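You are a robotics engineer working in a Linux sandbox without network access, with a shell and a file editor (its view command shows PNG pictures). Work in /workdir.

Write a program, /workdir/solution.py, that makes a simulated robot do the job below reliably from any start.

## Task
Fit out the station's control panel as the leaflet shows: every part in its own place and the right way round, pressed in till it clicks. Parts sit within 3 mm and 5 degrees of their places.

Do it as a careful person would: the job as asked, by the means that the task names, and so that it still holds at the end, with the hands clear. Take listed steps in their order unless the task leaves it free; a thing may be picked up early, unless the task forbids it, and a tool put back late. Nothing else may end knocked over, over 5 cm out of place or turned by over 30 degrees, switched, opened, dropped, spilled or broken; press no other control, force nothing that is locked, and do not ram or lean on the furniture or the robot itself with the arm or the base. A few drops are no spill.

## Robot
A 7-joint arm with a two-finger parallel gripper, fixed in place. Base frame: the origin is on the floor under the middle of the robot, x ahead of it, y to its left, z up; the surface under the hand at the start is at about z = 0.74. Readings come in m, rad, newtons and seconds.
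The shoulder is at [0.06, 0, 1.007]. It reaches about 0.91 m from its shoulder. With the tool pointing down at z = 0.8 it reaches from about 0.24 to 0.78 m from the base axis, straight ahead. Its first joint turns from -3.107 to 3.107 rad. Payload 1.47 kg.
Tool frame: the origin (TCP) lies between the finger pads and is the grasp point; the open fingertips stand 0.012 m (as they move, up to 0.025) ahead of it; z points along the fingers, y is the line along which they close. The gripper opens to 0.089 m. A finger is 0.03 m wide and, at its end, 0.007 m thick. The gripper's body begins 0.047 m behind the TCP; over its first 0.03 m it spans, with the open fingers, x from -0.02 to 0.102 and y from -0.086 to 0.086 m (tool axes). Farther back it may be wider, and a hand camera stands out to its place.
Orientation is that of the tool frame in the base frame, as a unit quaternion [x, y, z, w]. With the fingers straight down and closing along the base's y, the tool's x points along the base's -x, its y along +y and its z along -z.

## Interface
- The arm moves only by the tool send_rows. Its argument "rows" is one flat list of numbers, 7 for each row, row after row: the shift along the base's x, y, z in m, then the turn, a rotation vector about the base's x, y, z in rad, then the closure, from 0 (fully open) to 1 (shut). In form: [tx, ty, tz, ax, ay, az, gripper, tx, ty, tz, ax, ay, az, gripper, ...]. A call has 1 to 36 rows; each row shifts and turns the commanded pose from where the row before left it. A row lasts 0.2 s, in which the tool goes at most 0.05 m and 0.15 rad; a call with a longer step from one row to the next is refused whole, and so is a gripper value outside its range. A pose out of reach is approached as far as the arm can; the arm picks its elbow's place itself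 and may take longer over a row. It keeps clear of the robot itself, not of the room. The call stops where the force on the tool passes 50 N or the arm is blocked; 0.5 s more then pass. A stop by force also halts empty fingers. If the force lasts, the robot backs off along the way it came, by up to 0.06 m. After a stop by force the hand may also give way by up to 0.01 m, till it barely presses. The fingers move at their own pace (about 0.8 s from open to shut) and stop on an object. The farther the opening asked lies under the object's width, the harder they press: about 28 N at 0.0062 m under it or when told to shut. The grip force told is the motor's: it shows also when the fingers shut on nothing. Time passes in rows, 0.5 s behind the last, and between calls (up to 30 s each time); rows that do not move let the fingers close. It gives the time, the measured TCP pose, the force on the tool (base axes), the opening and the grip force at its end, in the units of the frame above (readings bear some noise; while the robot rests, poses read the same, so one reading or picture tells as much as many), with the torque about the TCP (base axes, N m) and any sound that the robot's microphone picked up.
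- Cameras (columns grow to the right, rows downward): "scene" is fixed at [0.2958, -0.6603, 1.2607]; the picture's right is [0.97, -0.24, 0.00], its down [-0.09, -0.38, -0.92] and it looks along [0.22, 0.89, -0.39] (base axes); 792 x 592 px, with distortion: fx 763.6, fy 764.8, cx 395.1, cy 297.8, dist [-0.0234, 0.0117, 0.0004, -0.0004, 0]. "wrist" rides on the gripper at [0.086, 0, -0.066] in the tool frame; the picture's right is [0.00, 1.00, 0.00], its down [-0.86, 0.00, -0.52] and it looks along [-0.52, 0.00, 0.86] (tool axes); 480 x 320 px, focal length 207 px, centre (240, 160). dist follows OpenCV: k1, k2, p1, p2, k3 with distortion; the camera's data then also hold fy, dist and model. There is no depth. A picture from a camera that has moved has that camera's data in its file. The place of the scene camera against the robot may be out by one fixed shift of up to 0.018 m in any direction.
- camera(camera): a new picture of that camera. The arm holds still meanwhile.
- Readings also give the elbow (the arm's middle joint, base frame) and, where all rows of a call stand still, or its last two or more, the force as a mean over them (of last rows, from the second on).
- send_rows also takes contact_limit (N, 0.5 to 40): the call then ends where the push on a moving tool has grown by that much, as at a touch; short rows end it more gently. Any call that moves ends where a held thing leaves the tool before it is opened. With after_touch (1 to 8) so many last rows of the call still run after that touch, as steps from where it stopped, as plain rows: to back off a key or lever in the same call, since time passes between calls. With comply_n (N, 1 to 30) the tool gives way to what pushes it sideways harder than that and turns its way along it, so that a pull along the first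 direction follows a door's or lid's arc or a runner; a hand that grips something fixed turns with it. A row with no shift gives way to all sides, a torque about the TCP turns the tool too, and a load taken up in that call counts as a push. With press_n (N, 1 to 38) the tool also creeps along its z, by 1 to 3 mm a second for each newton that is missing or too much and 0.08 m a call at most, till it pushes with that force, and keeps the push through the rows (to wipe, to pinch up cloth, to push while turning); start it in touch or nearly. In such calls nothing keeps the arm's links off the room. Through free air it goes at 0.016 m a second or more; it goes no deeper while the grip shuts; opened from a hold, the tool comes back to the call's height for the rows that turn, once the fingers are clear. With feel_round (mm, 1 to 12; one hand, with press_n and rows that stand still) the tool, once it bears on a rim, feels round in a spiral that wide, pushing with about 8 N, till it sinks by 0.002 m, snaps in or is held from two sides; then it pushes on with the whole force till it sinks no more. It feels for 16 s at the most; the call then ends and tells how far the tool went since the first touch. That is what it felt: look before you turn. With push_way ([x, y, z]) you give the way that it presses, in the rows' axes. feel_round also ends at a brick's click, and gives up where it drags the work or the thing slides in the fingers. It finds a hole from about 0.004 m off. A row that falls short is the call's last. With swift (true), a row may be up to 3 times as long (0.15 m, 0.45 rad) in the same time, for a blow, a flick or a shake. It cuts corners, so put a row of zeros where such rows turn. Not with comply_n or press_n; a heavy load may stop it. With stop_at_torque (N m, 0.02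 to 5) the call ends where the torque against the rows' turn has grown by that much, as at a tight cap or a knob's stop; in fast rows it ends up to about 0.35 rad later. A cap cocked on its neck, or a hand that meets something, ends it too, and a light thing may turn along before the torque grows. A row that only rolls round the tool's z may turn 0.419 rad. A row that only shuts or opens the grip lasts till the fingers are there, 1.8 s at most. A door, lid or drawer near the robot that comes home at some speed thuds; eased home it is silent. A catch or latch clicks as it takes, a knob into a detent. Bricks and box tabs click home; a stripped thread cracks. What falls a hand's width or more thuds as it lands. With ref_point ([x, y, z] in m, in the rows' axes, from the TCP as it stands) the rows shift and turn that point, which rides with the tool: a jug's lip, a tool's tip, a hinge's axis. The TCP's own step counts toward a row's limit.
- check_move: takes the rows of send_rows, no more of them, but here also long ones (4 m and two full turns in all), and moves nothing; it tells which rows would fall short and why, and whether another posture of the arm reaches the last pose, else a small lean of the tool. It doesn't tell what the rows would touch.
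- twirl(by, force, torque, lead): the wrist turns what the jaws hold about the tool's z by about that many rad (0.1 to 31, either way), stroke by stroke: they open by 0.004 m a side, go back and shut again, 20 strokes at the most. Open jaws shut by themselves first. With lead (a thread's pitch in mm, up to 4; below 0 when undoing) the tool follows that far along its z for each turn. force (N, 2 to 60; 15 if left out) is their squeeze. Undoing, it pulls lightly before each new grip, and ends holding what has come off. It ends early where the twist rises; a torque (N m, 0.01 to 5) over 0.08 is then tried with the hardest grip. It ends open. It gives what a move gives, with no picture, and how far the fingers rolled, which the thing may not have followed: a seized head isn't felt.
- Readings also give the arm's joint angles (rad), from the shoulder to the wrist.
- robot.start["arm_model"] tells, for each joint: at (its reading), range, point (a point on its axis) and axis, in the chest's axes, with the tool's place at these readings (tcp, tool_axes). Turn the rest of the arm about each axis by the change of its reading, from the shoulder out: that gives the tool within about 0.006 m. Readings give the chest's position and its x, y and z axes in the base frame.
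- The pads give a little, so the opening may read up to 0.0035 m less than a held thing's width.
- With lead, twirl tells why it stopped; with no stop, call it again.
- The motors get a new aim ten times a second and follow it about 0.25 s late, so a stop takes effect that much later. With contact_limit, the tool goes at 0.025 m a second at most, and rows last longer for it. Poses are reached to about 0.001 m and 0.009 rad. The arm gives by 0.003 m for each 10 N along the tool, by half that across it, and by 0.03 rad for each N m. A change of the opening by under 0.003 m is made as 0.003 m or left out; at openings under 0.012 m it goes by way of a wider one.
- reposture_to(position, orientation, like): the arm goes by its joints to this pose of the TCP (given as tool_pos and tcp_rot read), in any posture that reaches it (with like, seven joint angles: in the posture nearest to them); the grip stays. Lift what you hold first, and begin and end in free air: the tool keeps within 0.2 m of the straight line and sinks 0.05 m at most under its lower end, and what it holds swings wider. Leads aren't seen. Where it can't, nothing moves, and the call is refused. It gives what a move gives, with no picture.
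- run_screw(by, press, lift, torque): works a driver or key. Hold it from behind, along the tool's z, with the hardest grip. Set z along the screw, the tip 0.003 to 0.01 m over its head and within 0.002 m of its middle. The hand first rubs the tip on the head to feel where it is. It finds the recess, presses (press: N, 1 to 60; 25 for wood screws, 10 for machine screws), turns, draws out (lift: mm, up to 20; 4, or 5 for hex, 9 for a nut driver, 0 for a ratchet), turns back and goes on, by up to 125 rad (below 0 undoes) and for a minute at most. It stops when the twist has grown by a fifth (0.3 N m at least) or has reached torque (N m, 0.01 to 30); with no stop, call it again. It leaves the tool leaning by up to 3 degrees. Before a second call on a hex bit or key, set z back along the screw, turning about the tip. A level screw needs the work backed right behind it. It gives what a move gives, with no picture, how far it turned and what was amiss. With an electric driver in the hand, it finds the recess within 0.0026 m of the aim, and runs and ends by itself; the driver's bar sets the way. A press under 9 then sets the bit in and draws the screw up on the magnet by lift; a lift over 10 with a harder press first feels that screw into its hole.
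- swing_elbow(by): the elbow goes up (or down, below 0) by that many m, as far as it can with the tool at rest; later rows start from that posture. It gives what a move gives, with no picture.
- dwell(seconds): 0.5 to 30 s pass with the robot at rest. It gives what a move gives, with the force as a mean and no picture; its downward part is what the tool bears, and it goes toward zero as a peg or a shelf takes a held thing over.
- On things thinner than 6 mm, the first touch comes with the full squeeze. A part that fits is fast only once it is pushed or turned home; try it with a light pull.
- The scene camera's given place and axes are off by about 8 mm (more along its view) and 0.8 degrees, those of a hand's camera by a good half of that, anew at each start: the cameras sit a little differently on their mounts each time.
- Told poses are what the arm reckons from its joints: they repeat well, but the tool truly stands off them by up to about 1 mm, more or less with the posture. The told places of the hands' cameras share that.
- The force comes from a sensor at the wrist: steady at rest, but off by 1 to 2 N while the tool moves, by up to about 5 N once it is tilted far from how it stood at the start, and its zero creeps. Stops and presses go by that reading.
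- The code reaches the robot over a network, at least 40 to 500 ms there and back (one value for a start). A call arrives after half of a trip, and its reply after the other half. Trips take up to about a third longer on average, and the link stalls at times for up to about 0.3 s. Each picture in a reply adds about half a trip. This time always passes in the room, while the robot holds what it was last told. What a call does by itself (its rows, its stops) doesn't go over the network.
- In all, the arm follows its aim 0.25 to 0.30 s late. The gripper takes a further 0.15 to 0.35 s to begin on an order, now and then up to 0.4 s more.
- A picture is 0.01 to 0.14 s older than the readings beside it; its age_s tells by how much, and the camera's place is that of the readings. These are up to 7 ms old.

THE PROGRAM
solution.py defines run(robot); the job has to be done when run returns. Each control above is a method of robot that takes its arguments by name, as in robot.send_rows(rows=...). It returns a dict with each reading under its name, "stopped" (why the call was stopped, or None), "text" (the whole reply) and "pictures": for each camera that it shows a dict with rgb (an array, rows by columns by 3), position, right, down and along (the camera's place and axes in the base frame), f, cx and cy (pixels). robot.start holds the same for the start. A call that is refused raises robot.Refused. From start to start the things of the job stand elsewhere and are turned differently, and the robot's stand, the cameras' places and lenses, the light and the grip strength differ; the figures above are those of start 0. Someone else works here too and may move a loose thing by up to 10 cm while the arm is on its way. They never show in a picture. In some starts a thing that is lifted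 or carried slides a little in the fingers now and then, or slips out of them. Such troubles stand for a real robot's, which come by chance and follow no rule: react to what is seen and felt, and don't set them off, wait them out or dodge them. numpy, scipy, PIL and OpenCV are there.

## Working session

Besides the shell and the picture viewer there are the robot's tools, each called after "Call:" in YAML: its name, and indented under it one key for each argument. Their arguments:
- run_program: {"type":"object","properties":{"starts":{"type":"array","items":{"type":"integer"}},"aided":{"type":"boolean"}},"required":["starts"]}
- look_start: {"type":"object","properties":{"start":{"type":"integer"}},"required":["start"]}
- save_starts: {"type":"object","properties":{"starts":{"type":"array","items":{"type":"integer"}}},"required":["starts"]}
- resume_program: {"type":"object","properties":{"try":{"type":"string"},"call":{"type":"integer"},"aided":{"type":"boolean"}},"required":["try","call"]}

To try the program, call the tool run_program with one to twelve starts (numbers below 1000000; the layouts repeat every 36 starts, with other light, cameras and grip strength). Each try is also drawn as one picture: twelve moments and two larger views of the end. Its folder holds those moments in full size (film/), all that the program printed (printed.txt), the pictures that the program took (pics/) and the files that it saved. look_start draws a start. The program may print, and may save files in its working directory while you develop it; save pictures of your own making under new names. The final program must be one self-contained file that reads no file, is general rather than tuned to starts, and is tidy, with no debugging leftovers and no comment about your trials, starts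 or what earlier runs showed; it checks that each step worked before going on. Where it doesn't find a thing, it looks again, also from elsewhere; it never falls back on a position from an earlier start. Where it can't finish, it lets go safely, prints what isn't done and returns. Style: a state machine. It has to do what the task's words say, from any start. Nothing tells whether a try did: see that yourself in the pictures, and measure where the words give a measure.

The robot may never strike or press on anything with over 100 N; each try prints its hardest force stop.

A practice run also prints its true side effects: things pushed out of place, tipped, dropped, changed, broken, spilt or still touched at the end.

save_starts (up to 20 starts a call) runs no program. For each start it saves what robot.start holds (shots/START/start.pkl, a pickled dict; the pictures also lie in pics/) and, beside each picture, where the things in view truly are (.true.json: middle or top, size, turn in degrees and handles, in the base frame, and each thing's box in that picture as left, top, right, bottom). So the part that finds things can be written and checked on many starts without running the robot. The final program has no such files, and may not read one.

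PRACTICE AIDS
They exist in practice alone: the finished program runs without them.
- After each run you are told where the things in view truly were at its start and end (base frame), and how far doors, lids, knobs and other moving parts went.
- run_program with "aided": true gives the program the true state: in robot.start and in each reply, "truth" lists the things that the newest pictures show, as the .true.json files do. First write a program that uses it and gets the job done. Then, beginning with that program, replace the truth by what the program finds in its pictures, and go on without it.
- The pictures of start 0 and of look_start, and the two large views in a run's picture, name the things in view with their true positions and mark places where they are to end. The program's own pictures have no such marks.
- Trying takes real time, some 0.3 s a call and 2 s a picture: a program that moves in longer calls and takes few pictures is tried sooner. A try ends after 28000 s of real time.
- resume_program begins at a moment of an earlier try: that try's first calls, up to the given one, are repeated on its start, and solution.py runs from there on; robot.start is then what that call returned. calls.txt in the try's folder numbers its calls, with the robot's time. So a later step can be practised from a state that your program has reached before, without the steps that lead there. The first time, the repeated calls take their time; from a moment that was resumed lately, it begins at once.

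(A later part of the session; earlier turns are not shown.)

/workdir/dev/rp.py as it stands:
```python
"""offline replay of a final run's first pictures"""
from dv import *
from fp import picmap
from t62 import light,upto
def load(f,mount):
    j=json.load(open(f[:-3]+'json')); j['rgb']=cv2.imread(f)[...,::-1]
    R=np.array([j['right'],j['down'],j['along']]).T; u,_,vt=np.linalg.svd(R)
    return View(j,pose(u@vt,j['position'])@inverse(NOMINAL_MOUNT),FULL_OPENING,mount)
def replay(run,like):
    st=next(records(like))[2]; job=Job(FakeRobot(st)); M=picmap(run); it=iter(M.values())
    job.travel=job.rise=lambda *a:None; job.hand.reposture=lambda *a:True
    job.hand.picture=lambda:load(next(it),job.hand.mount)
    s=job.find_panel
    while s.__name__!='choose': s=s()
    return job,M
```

View /workdir/v/a.png

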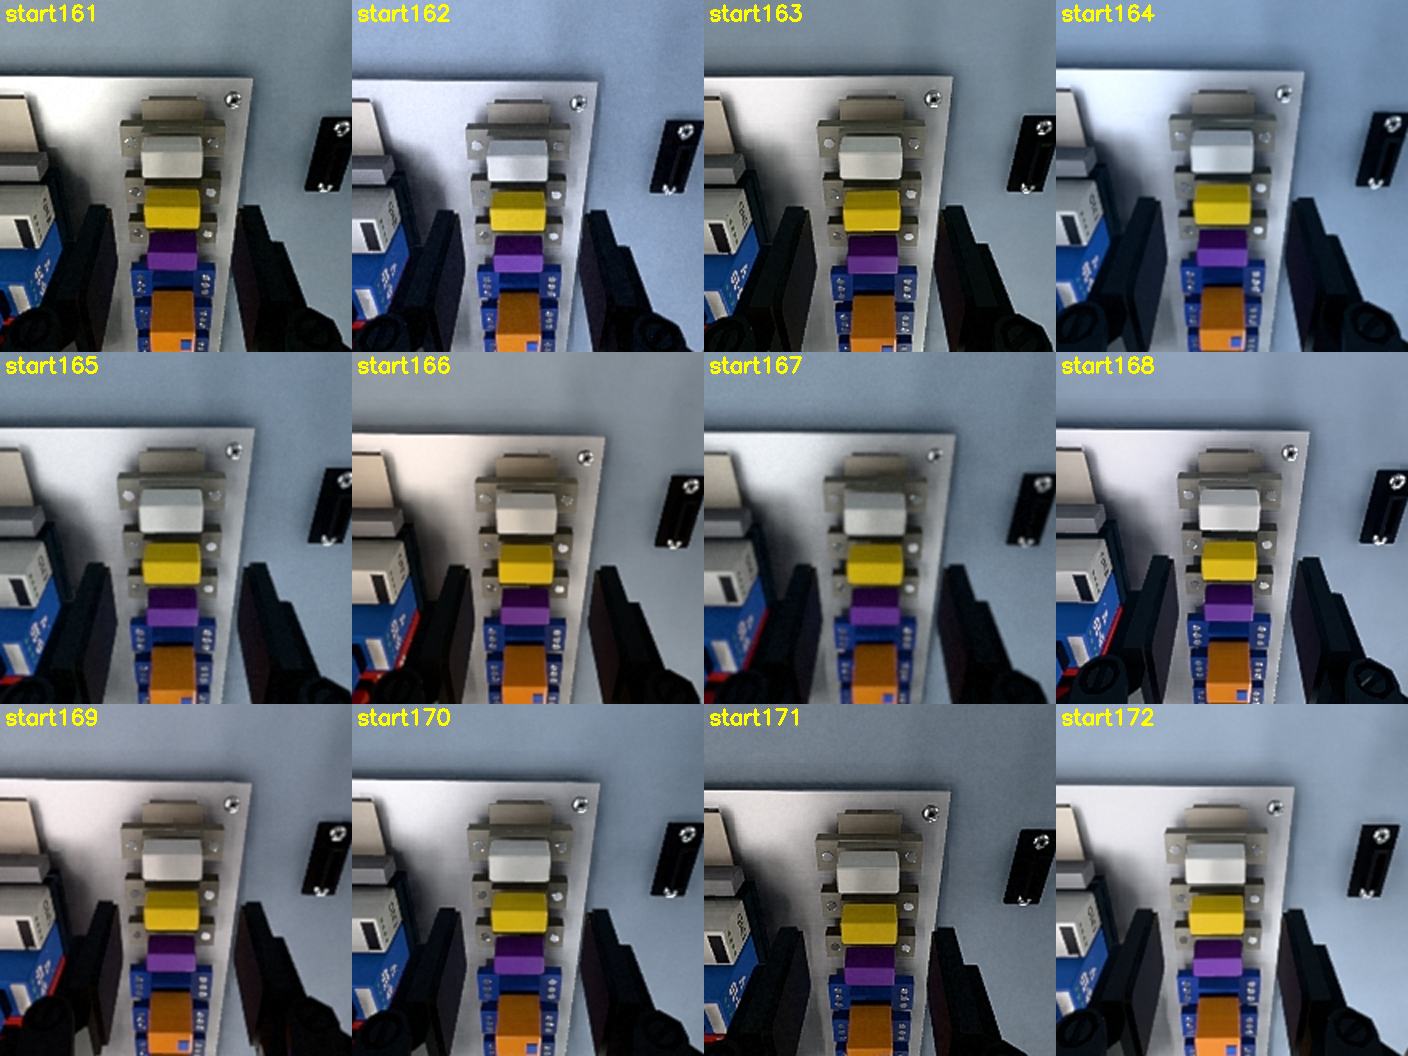

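View /workdir/runs/050_start165/film.png

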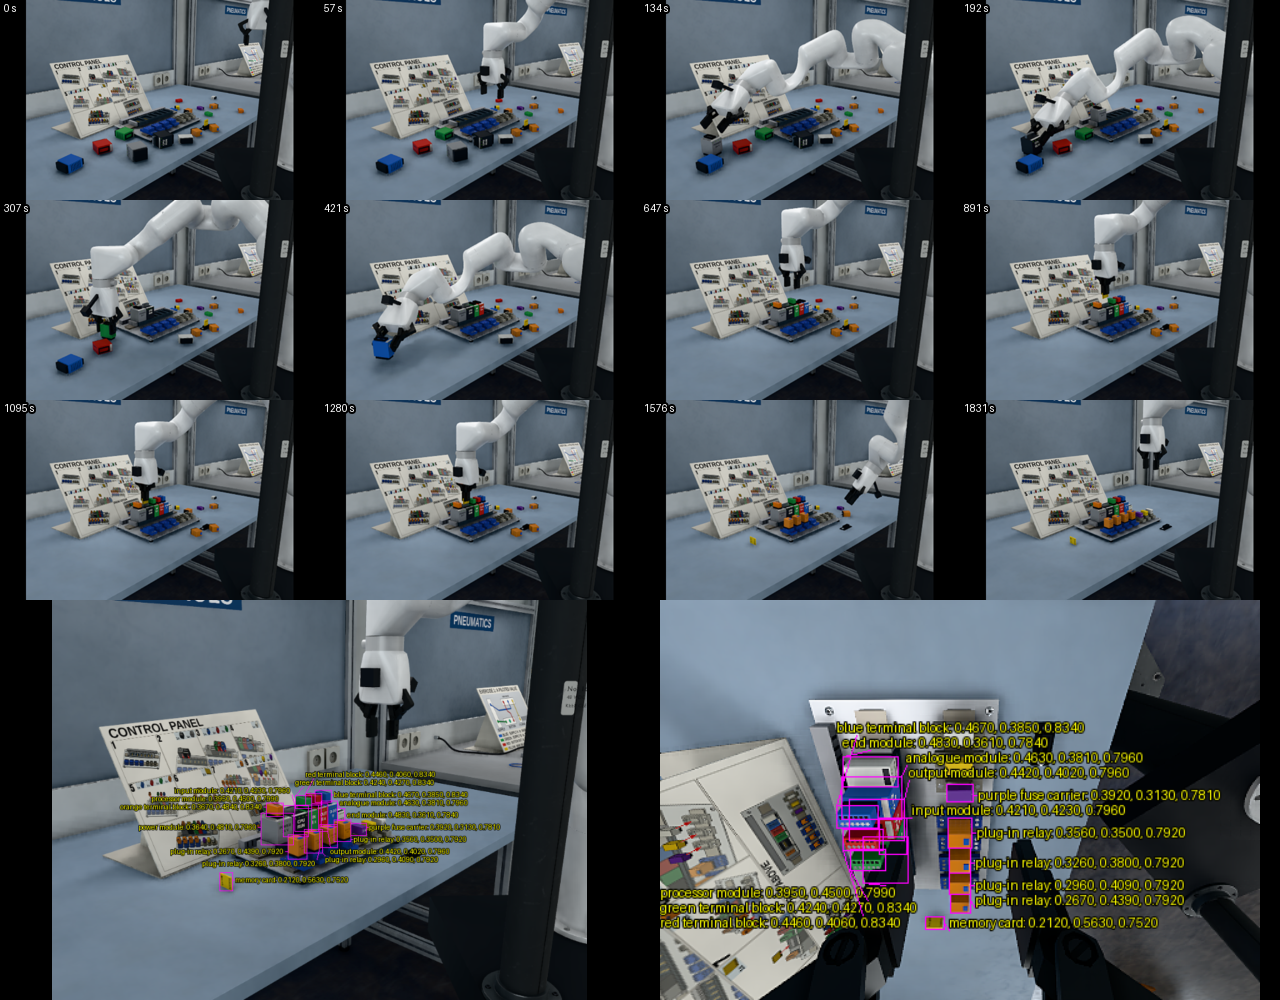

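```bash
cd /workdir; sed -n 350,620p runs/050_start165/calls.txt | cut -c1-170 | awk 'NR<=150'
```

```text
350 768.1 s camera
351 769.9 s send_rows
352 770.0 s camera
353 772.2 s send_rows
354 773.8 s send_rows
355 775.4 s send_rows
356 776.6 s send_rows
357 777.8 s send_rows
358 779.6 s send_rows
359 781.4 s send_rows
360 781.5 s camera
361 784.2 s send_rows
362 784.2 s camera
363 788.0 s send_rows
364 789.4 s send_rows
365 790.5 s send_rows
366 791.5 s send_rows
367 793.7 s send_rows
368 797.2 s send_rows
369 797.2 s camera
370 800.6 s send_rows
371 800.7 s camera
372 802.1 s swing_elbow
373 803.3 s swing_elbow
374 808.3 s send_rows
375 808.4 s camera
376 811.1 s send_rows
377 811.2 s camera
378 814.7 s send_rows
379 814.8 s camera
380 818.1 s send_rows
381 818.2 s camera
382 823.4 s send_rows
383 823.4 s camera
384 826.0 s send_rows
385 826.1 s camera
386 829.6 s send_rows
387 829.7 s camera
388 833.0 s send_rows
389 833.1 s camera
390 834.3 s swing_elbow
391 839.3 s send_rows
392 839.4 s camera
393 842.0 s send_rows
394 842.1 s camera
395 845.9 s send_rows
396 847.1 s send_rows
397 848.3 s send_rows
398 851.9 s send_rows
399 852.0 s camera
400 853.8 s send_rows
401 853.8 s camera
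402 856.9 s send_rows
403 858.5 s send_rows
404 860.0 s send_rows
405 861.6 s send_rows
406 863.3 s send_rows
407 864.5 s send_rows
408 865.7 s send_rows
409 868.7 s send_rows
410 869.9 s send_rows
411 871.6 s send_rows
412 871.7 s camera
413 873.7 s send_rows
414 873.8 s camera
415 875.8 s send_rows
416 877.4 s send_rows
417 879.0 s send_rows
418 880.6 s send_rows
419 882.2 s send_rows
420 883.4 s send_rows
421 884.6 s send_rows
422 887.6 s send_rows
423 888.8 s send_rows
424 890.6 s send_rows
425 890.6 s camera
426 892.5 s send_rows
427 892.6 s camera
428 894.0 s send_rows
429 894.1 s camera
430 897.0 s send_rows
431 898.6 s send_rows
432 900.2 s send_rows
433 901.8 s send_rows
434 903.4 s send_rows
435 904.6 s send_rows
436 905.8 s send_rows
437 908.8 s send_rows
438 910.0 s send_rows
439 911.7 s send_rows
440 911.8 s camera
441 913.6 s send_rows
442 913.6 s camera
443 916.3 s send_rows
444 917.9 s send_rows
445 919.5 s send_rows
446 921.1 s send_rows
447 922.7 s send_rows
448 923.9 s send_rows
449 925.0 s send_rows
450 928.0 s send_rows
451 929.2 s send_rows
452 931.0 s send_rows
453 931.0 s camera
454 932.9 s send_rows
455 933.0 s camera
456 936.0 s send_rows
457 937.6 s send_rows
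458 939.2 s send_rows
459 940.8 s send_rows
460 942.4 s send_rows
461 943.6 s send_rows
462 944.8 s send_rows
463 947.8 s send_rows
464 949.0 s send_rows
465 950.7 s send_rows
466 950.8 s camera
467 952.6 s send_rows
468 952.6 s camera
469 955.6 s send_rows
470 957.2 s send_rows
471 958.8 s send_rows
472 960.4 s send_rows
473 962.0 s send_rows
474 963.2 s send_rows
475 964.4 s send_rows
476 967.4 s send_rows
477 968.6 s send_rows
478 970.4 s send_rows
479 970.5 s camera
480 972.3 s send_rows
481 972.4 s camera
482 975.4 s send_rows
483 977.0 s send_rows
484 978.6 s send_rows
485 980.2 s send_rows
486 981.8 s send_rows
487 983.0 s send_rows
488 984.2 s send_rows
489 987.2 s send_rows
490 988.5 s send_rows
491 990.2 s send_rows
492 990.2 s camera
493 992.0 s send_rows
494 992.1 s camera
495 995.3 s send_rows
496 996.9 s send_rows
497 998.5 s send_rows
498 1000.1 s send_rows
499 1001.7 s send_rows
```

```bash
cd /workdir; wc -l src/*; cat src/i_job.py
```

```text
    70 src/a_head.py
   201 src/b_shapes.py
   263 src/c_vision.py
   258 src/d_find.py
   169 src/e_arm.py
   118 src/f_room.py
   308 src/g_scene.py
   256 src/h_plan.py
   437 src/i_job.py
  2080 total


# ---------------------------------------------------------------- the job

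# Where to look, in the panel's frame: x, y, and for close looks the hand's turn and leans.
SURVEY = ((-0.4, -0.1), (-0.3, 0.08), (-0.17, -0.13), (0, 0.06), (0.17, -0.13), (0.3, 0.08), (0.43, -0.1))
FARTHER = ((0.5, 0.15), (0.2, 0.2), (-0.2, 0.2), (-0.5, 0.15), (0, -0.16))
CLOSE_LOOKS = ((0.06, -0.02, -1.6, (0, 0.2)), (-0.05, -0.02, -1.6, (0.45, 0.2, 0)), (0, -0.02, 0, (0, 0.2)),
               (0.05, -0.02, 1.6, (0.45, 0.2, 0)), (-0.06, -0.02, 1.6, (0, 0.2)))
MOST_SETBACKS, MOST_TROUBLES = 18, 80
ALL_SIDES = (EX, EY, UP, -UP)
ON_PANEL = (0.002, 0.002, 0.0002, 0.0005, 0.0005, 0.003)
TRIAL_SHIFTS = (0, -1.1 * MM, 1.1 * MM)


class Job:
    """The state machine.  Each state does one step, checks it, and returns the next state."""

    def __init__(self, robot):
        self.hand, self.arm = Hand(robot), Arm(robot.start)
        self.scene = Scene(self.arm.shoulder)
        self.planner = Planner(self.arm, self.scene)
        self.bearings = [0.3, -0.3, 0.9, 0.0, -0.9, 0.6]
        self.views, self.troubles, self.snagged = [], 0, False
        self.move = self.held = self.seat = self.trouble_spot = None

    def run(self, state):
        while state:
            mark(self, state)
            try:
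                state = state()
            except (Fault, self.hand.robot.Refused) as trouble:
                note('FAULT', repr(trouble))
                state = self.recover

    # ---- moving and looking

    def travel(self, goal):
        hand, fixed = self.hand, self.scene.obstacles()
        boxes, legs = hand_solids(hand.opening, FULL_OPENING * (1 - hand.closure)), None
        hand.lift_elbow()
        if self.held is not None:
            boxes = np.vstack([boxes, placed(self.move.part.solid, self.held)])
            legs = low_route(self.arm, hand.aim, goal, boxes, fixed)
            note('NO LOW ROUTE') if legs is None else None
        legs = legs or high_route(self.arm, hand.aim, goal, boxes, fixed)
        if legs is None:
            raise Fault('no clear way')
        stopped = hand.follow(legs)
        distance, angle = gap_between(hand.tool, goal)
        note('travel', len(legs), (distance, angle), hand.posture.round(2))
        if stopped or distance > 0.008 or angle > 0.06:
            raise Fault(stopped or 'fell short')

    def rise(self, by):
        if self.hand.straight(shifted(self.hand.aim, UP * by), 0.03):
            raise Fault(self.hand.reply['stopped'])

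    def look(self):
        return self.scene.prepare(self.hand.picture())

    def look_at(self, target, distance, swing=0.0, leans=(0.5, 0.35, 0.2, 0, -0.2)):
        """A list with one view of the target, or with none if the arm can't get to one."""
        tools = [viewing(target, distance, heading(target - self.arm.shoulder) + swing, lean) for lean in leans]
        postures, reached = self.arm.solve(tools)
        reached &= clearance(with_arm(self.arm, postures, hand_solids(FULL_OPENING)), self.scene.obstacles()) > 0.015
        if not reached.any():
            return []
        self.hand.set_opening(FULL_OPENING)
        self.travel(tools[np.argmax(reached)])
        return [self.look()]

    def on_panel(self, x, y):
        return carry(self.scene.panel, np.array([x, y, 0.0]))

    # ---- holding

    def centred(self, held):
        """How a part sits once the fingers have pushed it to their middle and square to them."""
        shape = self.move.part.shape
        face = held[:3, np.argmax(np.abs(held[1, :3]))]
        held = spun(shape, held, np.cross(face, EY) * np.sign(face[1]))
        return shifted(held, -EY * carry(held, shape.middle)[1])

    def is_holding(self):
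        width = self.move.grasp.width
        return max(width - 5 * MM, MM) < self.hand.opening < width + 3.5 * MM

    def can_plug(self):
        """Whether the part, as it sits in the fingers, can be brought straight into its seat."""
        part, grasp, _ = self.move
        return abs(self.held[2, 2]) > np.cos(0.1) and self.planner.works(part, grasp, self.scene.seat_of(part))

    def check_grip(self, view):
        """Allow for a slide of the part in the fingers, and tell whether there was one."""
        held = find_slide(view, self.move.part.shape, self.held)
        if held is not None:
            self.held = held
            self.move = self.move._replace(grasp=self.move.grasp._replace(tool=inverse(held)))
        return held is not None

    def let_go(self):
        """Open the fingers and rise clear of the part."""
        part, hand = self.move.part, self.hand
        part.pose, part.lie, self.held = hand.tool @ self.held, 'flat', None
        hand.set_opening(self.move.grasp.opening)
        hand.rest()
        self.rise(HOVER)

    # ---- states

    def find_panel(self):
        if not self.bearings:
            return self.finish
        hand, scene, bearing = self.hand, self.scene, self.bearings.pop(0)
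        hand.mount[:], scene.leaflet = NOMINAL_MOUNT, None
        self.rise(max(BENCH_Z + 0.36 - hand.tool[2, 3], MM))
        goal = viewing(scene.shoulder + 0.5 * turn(UP * bearing) @ EX, 0.46, bearing, 0.35)
        posture = self.arm.solve([goal])[0][0]
        if not hand.reposture(goal, posture):
            for between in np.linspace(hand.posture, posture, 4)[1:]:
                T = self.arm.forward(between[None])[0][0]
                hand.reposture(shifted(T, UP * max(goal[2, 3] - T[2, 3], 0)), between)
        self.views = [hand.picture()]
        T, score = match_panel(self.views[0], scene.panel_shape)
        note('panel', T[:3, 3], score)
        if score < 0.48:
            return self.find_panel
        scene.panel = T
        return self.survey

    def survey(self):
        scene = self.scene
        for x, y in SURVEY:
            self.views += self.look_at(self.on_panel(x, y), 0.28)
        scene.panel, share = match_mount(self.views, scene.panel_shape, scene.panel, self.hand.mount)
        note('survey', share)
        return self.find_leaflet if share > 0.5 else self.find_panel

    def find_leaflet(self):
        """Find the leaflet, to keep clear of it; failing that, the whole bench behind the panel is avoided."""
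        scene = self.scene
        scene.leaflet = match_leaflet([scene.prepare(view) for view in self.views], scene.panel)
        for x in 0, -0.25, 0.25:
            if scene.leaflet is None:
                self.views += self.look_at(self.on_panel(x, 0.25), 0.4, 0.0, (0.9, 0.7, 0.5))
                scene.leaflet = match_leaflet(self.views, scene.panel)
        return self.calibrate

    def calibrate(self):
        """Measure the panel and the camera's mount together, from close by and from several sides."""
        scene, wide = self.scene, list(self.views)
        for x, y, swing, leans in CLOSE_LOOKS:
            self.views += self.look_at(self.on_panel(x, y), 0.21, swing, leans)
        scene.panel, share = fit_mount(self.views[1:], scene.panel_shape, scene.panel, self.hand.mount,
                                       (6, 4, 3, 2, 2, 1.5))
        note('calibrate', share, scene.panel[:3, 3])
        if share < 0.6 + 0.02 * len(self.bearings):
            return self.find_panel
        scene.map_bench([scene.prepare(view) for view in wide])
        return self.find_parts

    def find_parts(self):
        """Find the loose parts in the pictures so far, then farther afield; any still missing is to be searched for."""
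        scene = self.scene
        views, self.views = [scene.prepare(view) for view in self.views], []
        scene.locate(views, (EX,))
        for x, y in FARTHER:
            if scene.lost:
                views += self.look_at(self.on_panel(x, y), 0.28)
                scene.locate(views, (EX,))
        for part in scene.lost:
            part.last_seen = (scene.likely_places(views, part.shape, part.colour) + [scene.panel[:3, 3]])[0]
        return self.choose

    def choose(self):
        scene = self.scene
        for part in scene.loose:
            if part.setbacks > MOST_SETBACKS or (part.host and part.host.given_up):
                part.give_up()
        if self.troubles > MOST_TROUBLES:
            return self.finish
        if any(part.last_seen is not None or part is scene.loose[0] for part in scene.lost):
            return self.search
        self.move = self.planner.pressing()
        if self.move or not scene.loose:
            return self.press_home if self.move else self.finish
        part = scene.loose[0]
        self.move = self.planner.next_move(part)
        part.setbacks += 0.3 if self.move else 3
        if self.move is None:
            part.lose()
            return self.search
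        return self.inspect

    def inspect(self):
        scene, (part, grasp, _), believed = self.scene, self.move, self.move.part.pose
        cramped = not self.planner.works(part, grasp, believed, MM)
        note('move', part.name, part.lie, upper_side(part.pose), 'plug' if self.move.place is None else upper_side(self.move.place), grasp.hold)
        self.hand.set_opening(grasp.opening)
        self.travel(withdrawn(part.pose @ grasp.tool, HOVER))
        views = [self.look()]
        scene.review(views, part)
        if not scene.refit(views, part) or any(other.last_seen is not None for other in scene.lost):
            return self.choose
        distance, angle = gap_between(believed, part.pose)
        if distance > 0.005 or angle > 0.15 or not (cramped or self.planner.works(part, grasp, part.pose)):
            return self.choose
        return self.take

    def take(self):
        (part, grasp, _), hand = self.move, self.hand
        goal = part.pose @ grasp.tool
        hand.follow([([withdrawn(goal, 0.045), goal], 0.005)], contact_limit=6)
        note('down', 1000 * (hand.tool[:3, 3] - goal[:3, 3]), gap_between(hand.tool, goal)[1])
        if gap_between(hand.tool, goal)[0] > 3 * MM:
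            raise Fault('a finger met something')
        if grasp.dip:
            hand.straight(withdrawn(goal, -grasp.dip), 0.6 * MM, contact_limit=2.5)
            note('dip', 1000 * (hand.tool[:3, 3] - goal[:3, 3]), hand.reply['stopped'], hand.reply['wrist_force'])
        hand.set_opening(grasp.width - 8 * MM)
        hand.rest()
        note('width', hand.opening, grasp.width, hand.reply['grasp_force'])
        if not self.is_holding():
            hand.set_opening(max(grasp.opening, hand.opening + 6 * MM))
            hand.rest()
            raise Fault('the fingers did not close on the part')
        self.held, self.snagged = self.centred(inverse(hand.tool) @ part.pose), False
        part.pose = part.last_seen = part.former_pose = None
        self.rise(LIFT)
        return self.align if self.move.place is None else self.set_down

    def set_down(self):
        """Lower the part till it touches.  One that has snagged before may hang lower than it seems to."""
        (part, _, place), hand = self.move, self.hand
        self.travel(shifted(place @ inverse(self.held), UP * (2 * LIFT if self.snagged else LIFT)))
        if self.check_grip(self.look()) and not self.planner.works(part, self.move.grasp, place):
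            return self.put_away
        goal = place @ inverse(self.held)
        above = shifted(goal, UP * max(hand.aim[2, 3] - goal[2, 3] - 0.005, 3 * MM))
        if not hand.follow([([above, shifted(goal, UP * 3 * MM)], 0.005)], contact_limit=6):
            hand.straight(shifted(goal, -UP * 2 * MM), MM, contact_limit=3)
        note('placed', 1000 * (hand.tool[:3, 3] - goal[:3, 3]), bool(hand.reply['stopped']), hand.reply['wrist_force'])
        early = hand.tool[2, 3] - goal[2, 3] > 6 * MM
        if (early and not self.snagged) or not self.is_holding():
            raise Fault('the part did not reach the bench')
        self.let_go()
        part.pose = shifted(place, -UP * (lowest(placed(part.solid, place)) - BENCH_Z))
        if early:
            part.lose()
        return self.choose

    def put_away(self):
        """Find a new place on the bench for the held part, to take it afresh from there."""
        part, grasp, _ = self.move
        part.setbacks += 0.5
        place = self.planner.any_place(part, grasp, self.hand.tool[:3, 3])
        if place is None or part.setbacks > 2 * MOST_SETBACKS:
            return self.lay_down
        self.move = Move(part, grasp, place)
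        return self.set_down

    def lay_down(self):
        """As a last resort, lower the held part where it is till it touches, and let go of it."""
        part, hand = self.move.part, self.hand
        height = lowest(placed(part.solid, hand.tool @ self.held)) - BENCH_Z
        hand.straight(shifted(hand.aim, -UP * (height + MM)), 0.004, contact_limit=4)
        self.let_go()
        part.lose()
        return self.choose

    def align(self):
        """Bring the held part just over its seat, measuring both in the same picture."""
        part, hand, scene = self.move.part, self.hand, self.scene
        self.seat, assembly = scene.seat_of(part), scene.assembly(part)
        self.travel(shifted(self.seat, UP * (scene.height_round(part) + 0.012)) @ inverse(self.held))
        for _ in range(4):
            view = self.look()
            self.check_grip(view)
            if not self.can_plug():
                self.rise(0.02)
                return self.put_away
            panel, share = fit_edges([view], assembly, scene.panel, ON_PANEL, (3, 2, 1.5),
                                     [(part.shape, view.tool @ self.held)])
            if share > 0.4:
                self.seat = blend(scene.seat_of(part), scene.seat_of(part, panel), 0.6)
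            off = inverse(self.seat) @ hand.tool @ self.held
            note('seat', 1000 * (self.seat[:3, 3] - scene.seat_of(part)[:3, 3]), share, 'off', 1000 * off[:3, 3], np.degrees(turn_of(off[:3, :3])))
            if off[2, 3] < part.depth + 6 * MM and np.linalg.norm(off[:2, 3]) < 1.5 * MM:
                break
            goal = shifted(self.seat, UP * (part.depth + 3.5 * MM)) @ inverse(self.held)
            above = shifted(goal, UP * max(hand.aim[2, 3] - goal[2, 3] - 0.005, 0))
            if hand.follow([([above, goal], 0.005)], contact_limit=6):
                raise Fault('the part met something over its seat')
        return self.plug

    def plug(self):
        """Lower the part into its socket and press ever harder till it clicks, unless it stands on the rim."""
        part, hand = self.move.part, self.hand
        goal = self.seat @ pose(None, EX * TRIAL_SHIFTS[part.misses % 3]) @ inverse(self.held)
        hand.clicked, heights = False, [np.inf]
        hand.follow([([shifted(goal, UP * (part.depth + 1.5 * MM)), shifted(goal, -UP * MM)], 0.002)], contact_limit=4)
        note('touch', 1000 * (inverse(self.seat) @ hand.tool @ self.held)[:3, 3], hand.clicked)
        for force in 10, 18, 27, 36:
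            if hand.clicked or not self.is_holding():
                break
            hand.rest(5, press_n=force, comply_n=4)
            note('press', force, 1000 * (inverse(self.seat) @ hand.tool @ self.held)[:3, 3], np.degrees(turn_of((inverse(self.seat) @ hand.tool @ self.held)[:3, :3])), hand.reply['wrist_force'], hand.clicked)
            heights.append(hand.tool[2, 3] - goal[2, 3])
            if heights[-1] > max(heights[-2] - 0.5 * MM, 2.5 * MM):
                break
        if not self.is_holding():
            raise Fault('the part has left the fingers')
        for force in force / 2, 4:
            hand.rest(3, press_n=force, comply_n=3)
        note('eased', 1000 * (inverse(self.seat) @ hand.tool @ self.held)[:3, 3], np.degrees(turn_of((inverse(self.seat) @ hand.tool @ self.held)[:3, :3])), hand.reply['wrist_force'])
        return self.release if hand.clicked else self.try_pull

    def try_pull(self):
        """No click was heard: the part counts as fast only if it is in its seat, unslid, and resists a light pull."""
        part, hand = self.move.part, self.hand
        deep = gap_between(hand.tool @ self.held, self.seat)[0] < 2 * MM
        resists = hand.straight(shifted(hand.aim, UP * (part.depth + 0.006)), 0.002, contact_limit=9)
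        note('pull', deep, resists)
        if resists and deep and self.is_holding() and find_slide(self.look(), part.shape, self.held) is None:
            return self.release
        part.setbacks, part.misses = part.setbacks + 0.7, part.misses + 1
        self.rise(self.scene.height_round(part))
        again = part.misses % 2 or part is self.scene.card
        return self.align if again and part.setbacks < MOST_SETBACKS else self.put_away

    def release(self):
        part, scene = self.move.part, self.scene
        self.let_go()
        view = self.look()
        scene.expect([view], part)
        match = judge([view], part.shape, self.seat)[0]
        note('verify', match)
        if match < 0:
            part.lose()
        else:
            part.pose, part.fitted = scene.seat_of(part), True
        return self.choose

    def press_home(self):
        """Press a shaken part in with the shut fingers.  Unless its top is then where it belongs, it is loose again."""
        (part, grasp, _), hand = self.move, self.hand
        goal, part.shaken = part.pose @ grasp.tool, False
        hand.set_opening(grasp.opening)
        self.travel(shifted(goal, UP * LIFT))
        hand.straight(shifted(goal, -UP * 7 * MM), 0.003, contact_limit=4)
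        note('poke', part.name, 1000 * (hand.tool[:3, 3] - goal[:3, 3]), hand.reply['stopped'])
        if hand.reply['stopped'] and hand.tool[2, 3] - goal[2, 3] < part.depth:
            for force in (12, 4) if part is self.scene.card else (15, 30, 15, 4):
                hand.rest(5, press_n=force, comply_n=4)
                note('poked', force, 1000 * (hand.tool[:3, 3] - goal[:3, 3]), hand.reply['wrist_force'], hand.reply.get('heard'))
        if not -4.5 * MM < hand.tool[2, 3] - goal[2, 3] < 2.5 * MM:
            part.fitted = False
            part.lose()
        self.rise(HOVER)
        return self.choose

    def search(self):
        """Look round where something went wrong, then over the whole bench while parts are missing."""
        scene = self.scene
        wanted = [part for part in scene.lost if part.last_seen is not None or part is scene.loose[0]]
        spots = [part.last_seen for part in wanted if part.last_seen is not None] + [self.trouble_spot]
        spot = next((spot for spot in spots if spot is not None), scene.panel[:3, 3]) * (1, 1, 0) + UP * BENCH_Z
        views = self.look_at(spot, 0.32) + [view for swing in (1.3, -1.3)
                                            for view in self.look_at(spot, 0.32, swing, (0, 0.2, -0.2, 0.4))]
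        scene.review(views)
        for part in scene.loose:
            if part.pose is not None and np.linalg.norm(part.middle - spot) < 0.12 and showing(views, part.middle, 3):
                scene.refit(showing(views, part.middle, 3), part)
        scene.locate(views, ALL_SIDES, spot)
        targets = [self.on_panel(x, y) for x, y in SURVEY + FARTHER]
        for target in sorted(targets, key=lambda target: np.linalg.norm(target - spot)):
            if not any(part.last_seen is not None or part in wanted for part in scene.lost):
                break
            new = self.look_at(target, 0.28)
            scene.review(new)
            views += new
            scene.locate(views, ALL_SIDES, target)
        for part in scene.lost:
            part.setbacks += 4 * (part in wanted or part.last_seen is not None)
            part.last_seen = None
        self.trouble_spot = None
        fallen = scene.card in wanted and scene.card.pose is not None and scene.card.lie != 'stowed'
        return self.read_card if fallen else self.choose

    def read_card(self):
        """Look at a fallen card's faces, to tell its top end by the print."""
        card = self.scene.card
        facing = heading(card.pose[:3, 1]) - heading(card.middle - self.arm.shoulder)
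        views = [view for swing in (facing, facing + np.pi)
                 for view in self.look_at(card.middle, 0.2, swing, (-0.35, -0.15, 0.1))]
        if views:
            self.scene.refit(views, card)
        return self.choose

    def recover(self):
        """After a fault: back off upward, by the joints if the arm is blocked, and see how the part is held."""
        hand = self.hand
        self.troubles += 1
        if self.troubles > MOST_TROUBLES:
            return self.finish if self.held is None else self.lay_down
        hand.rest(2)
        self.trouble_spot = hand.tool[:3, 3]
        if self.move:
            self.move.part.setbacks += 0.7
        if self.held is not None:
            self.scene.shake(self.trouble_spot)
            if not self.is_holding():
                self.move.part.last_seen, self.held = self.trouble_spot, None
            elif self.move.place is not None:
                self.scene.shunned.append(self.move.place[:3, 3])
        clear = shifted(hand.aim, UP * np.clip(BENCH_Z + 0.2 - hand.aim[2, 3], MM, 0.08))
        if 'blocked' in str(hand.straight(clear, 0.02)):
            hand.reposture(clear, self.arm.solve([clear])[0][0])
        if self.held is None:
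            return self.find_panel if self.scene.bench is None else self.search
        self.check_grip(self.look())
        again, self.snagged = self.move.place is None and not self.snagged and self.can_plug(), True
        return self.align if again else self.put_away

    def finish(self):
        """Tell what is undone, and take the hand clear."""
        hand = self.hand
        undone = [part.name for part in self.scene.parts if not part.fitted]
        print('Not fitted: ' + ', '.join(undone) if undone else 'The panel is fitted out.')
        hand.straight(shifted(hand.aim, UP * np.clip(BENCH_Z + 0.25 - hand.aim[2, 3], MM, 0.15)), 0.03)
        return None


def run(robot):
    job = Job(robot)
    job.run(job.find_panel)
```

```bash
cd /workdir; cat dev/fp.py; cat dev/t77.py; rm -f v/a.png; python dev/fp.py 050_start165 360 362 369 371 375 377 379 381 383 385 387 389 392 394 399 401
```

```text
"""fp.py RUN CALL... : montage of a final run's wrist pictures by call number"""
import cv2,numpy as np,json,glob,sys,os
def picmap(run):
    calls=[int(l.split()[0]) for l in open(f'runs/{run}/calls.txt') if l.split()[-1]=='camera']
    files=sorted(glob.glob(f'runs/{run}/pics/*_wrist.png'),key=lambda f:int(os.path.basename(f).split('_')[0]))[1:]
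    return dict(zip(calls,files))
if __name__=='__main__':
    M=picmap(sys.argv[1]); ims=[]
    for n in map(int,sys.argv[2:]):
        im=cv2.imread(M[n]); cv2.putText(im,str(n),(5,20),0,0.7,(0,255,255),2); ims.append(im)
        j=json.load(open(M[n][:-3]+'json')); print(n,M[n],np.round(j['position'],3),np.round(j['along'],2))
    while len(ims)%3: ims.append(ims[0]*0)
    cv2.imwrite('v/a.png',np.vstack([np.hstack(ims[i:i+3]) for i in range(0,len(ims),3)]))
from rp import *
run=sys.argv[1]; a,b=int(sys.argv[2]),int(sys.argv[3])
M=picmap(run); m=NOMINAL_MOUNT.copy(); sh=panel_shape()
views=[load(f,m) for f in list(M.values())[:13]]
T0,score=match_panel(views[0],sh)
T,share=match_mount(views[:8],sh,T0,m)
T,share=fit_mount(views[1:],sh,T,m,(6, 4, 3, 2, 2, 1.5)); print(share)
out=[]
for c,f in M.items():
    if a<=c<=b:
        v=load(f,m); p=1000*(inverse(T)@v.tool)[:3,3]
        out.append('%d(%d %d %d)'%(c,*np.round(p)))
print(' '.join(out))
360 runs/050_start165/pics/405_wrist.png [0.528 0.319 0.982] [-0.36  0.37 -0.86]
362 runs/050_start165/pics/407_wrist.png [0.412 0.146 0.916] [-0.37  0.37 -0.85]
369 runs/050_start165/pics/414_wrist.png [0.363 0.216 1.061] [-0.16 -0.11 -0.98]
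371 runs/050_start165/pics/417_wrist.png [0.308 0.324 1.036] [ 0.18 -0.49 -0.85]
375 runs/050_start165/pics/421_wrist.png [0.447 0.13  1.035] [-0.41  0.32 -0.85]
377 runs/050_start165/pics/423_wrist.png [0.41  0.146 0.917] [-0.36  0.37 -0.86]
379 runs/050_start165/pics/425_wrist.png [0.362 0.218 1.061] [-0.16 -0.12 -0.98]
381 runs/050_start165/pics/427_wrist.png [0.307 0.324 1.036] [ 0.18 -0.48 -0.86]
383 runs/050_start165/pics/429_wrist.png [0.448 0.131 1.036] [-0.4   0.33 -0.86]
385 runs/050_start165/pics/431_wrist.png [0.411 0.146 0.918] [-0.36  0.37 -0.86]
387 runs/050_start165/pics/433_wrist.png [0.363 0.217 1.061] [-0.15 -0.11 -0.98]
389 runs/050_start165/pics/435_wrist.png [0.307 0.324 1.036] [ 0.18 -0.48 -0.86]
392 runs/050_start165/pics/438_wrist.png [0.448 0.131 1.036] [-0.4   0.32 -0.86]
394 runs/050_start165/pics/440_wrist.png [0.412 0.146 0.917] [-0.36  0.37 -0.85]
399 runs/050_start165/pics/446_wrist.png [0.459 0.39  0.963] [-0.37  0.36 -0.86]
401 runs/050_start165/pics/448_wrist.png [0.46  0.391 0.954] [-0.37  0.36 -0.86]
```

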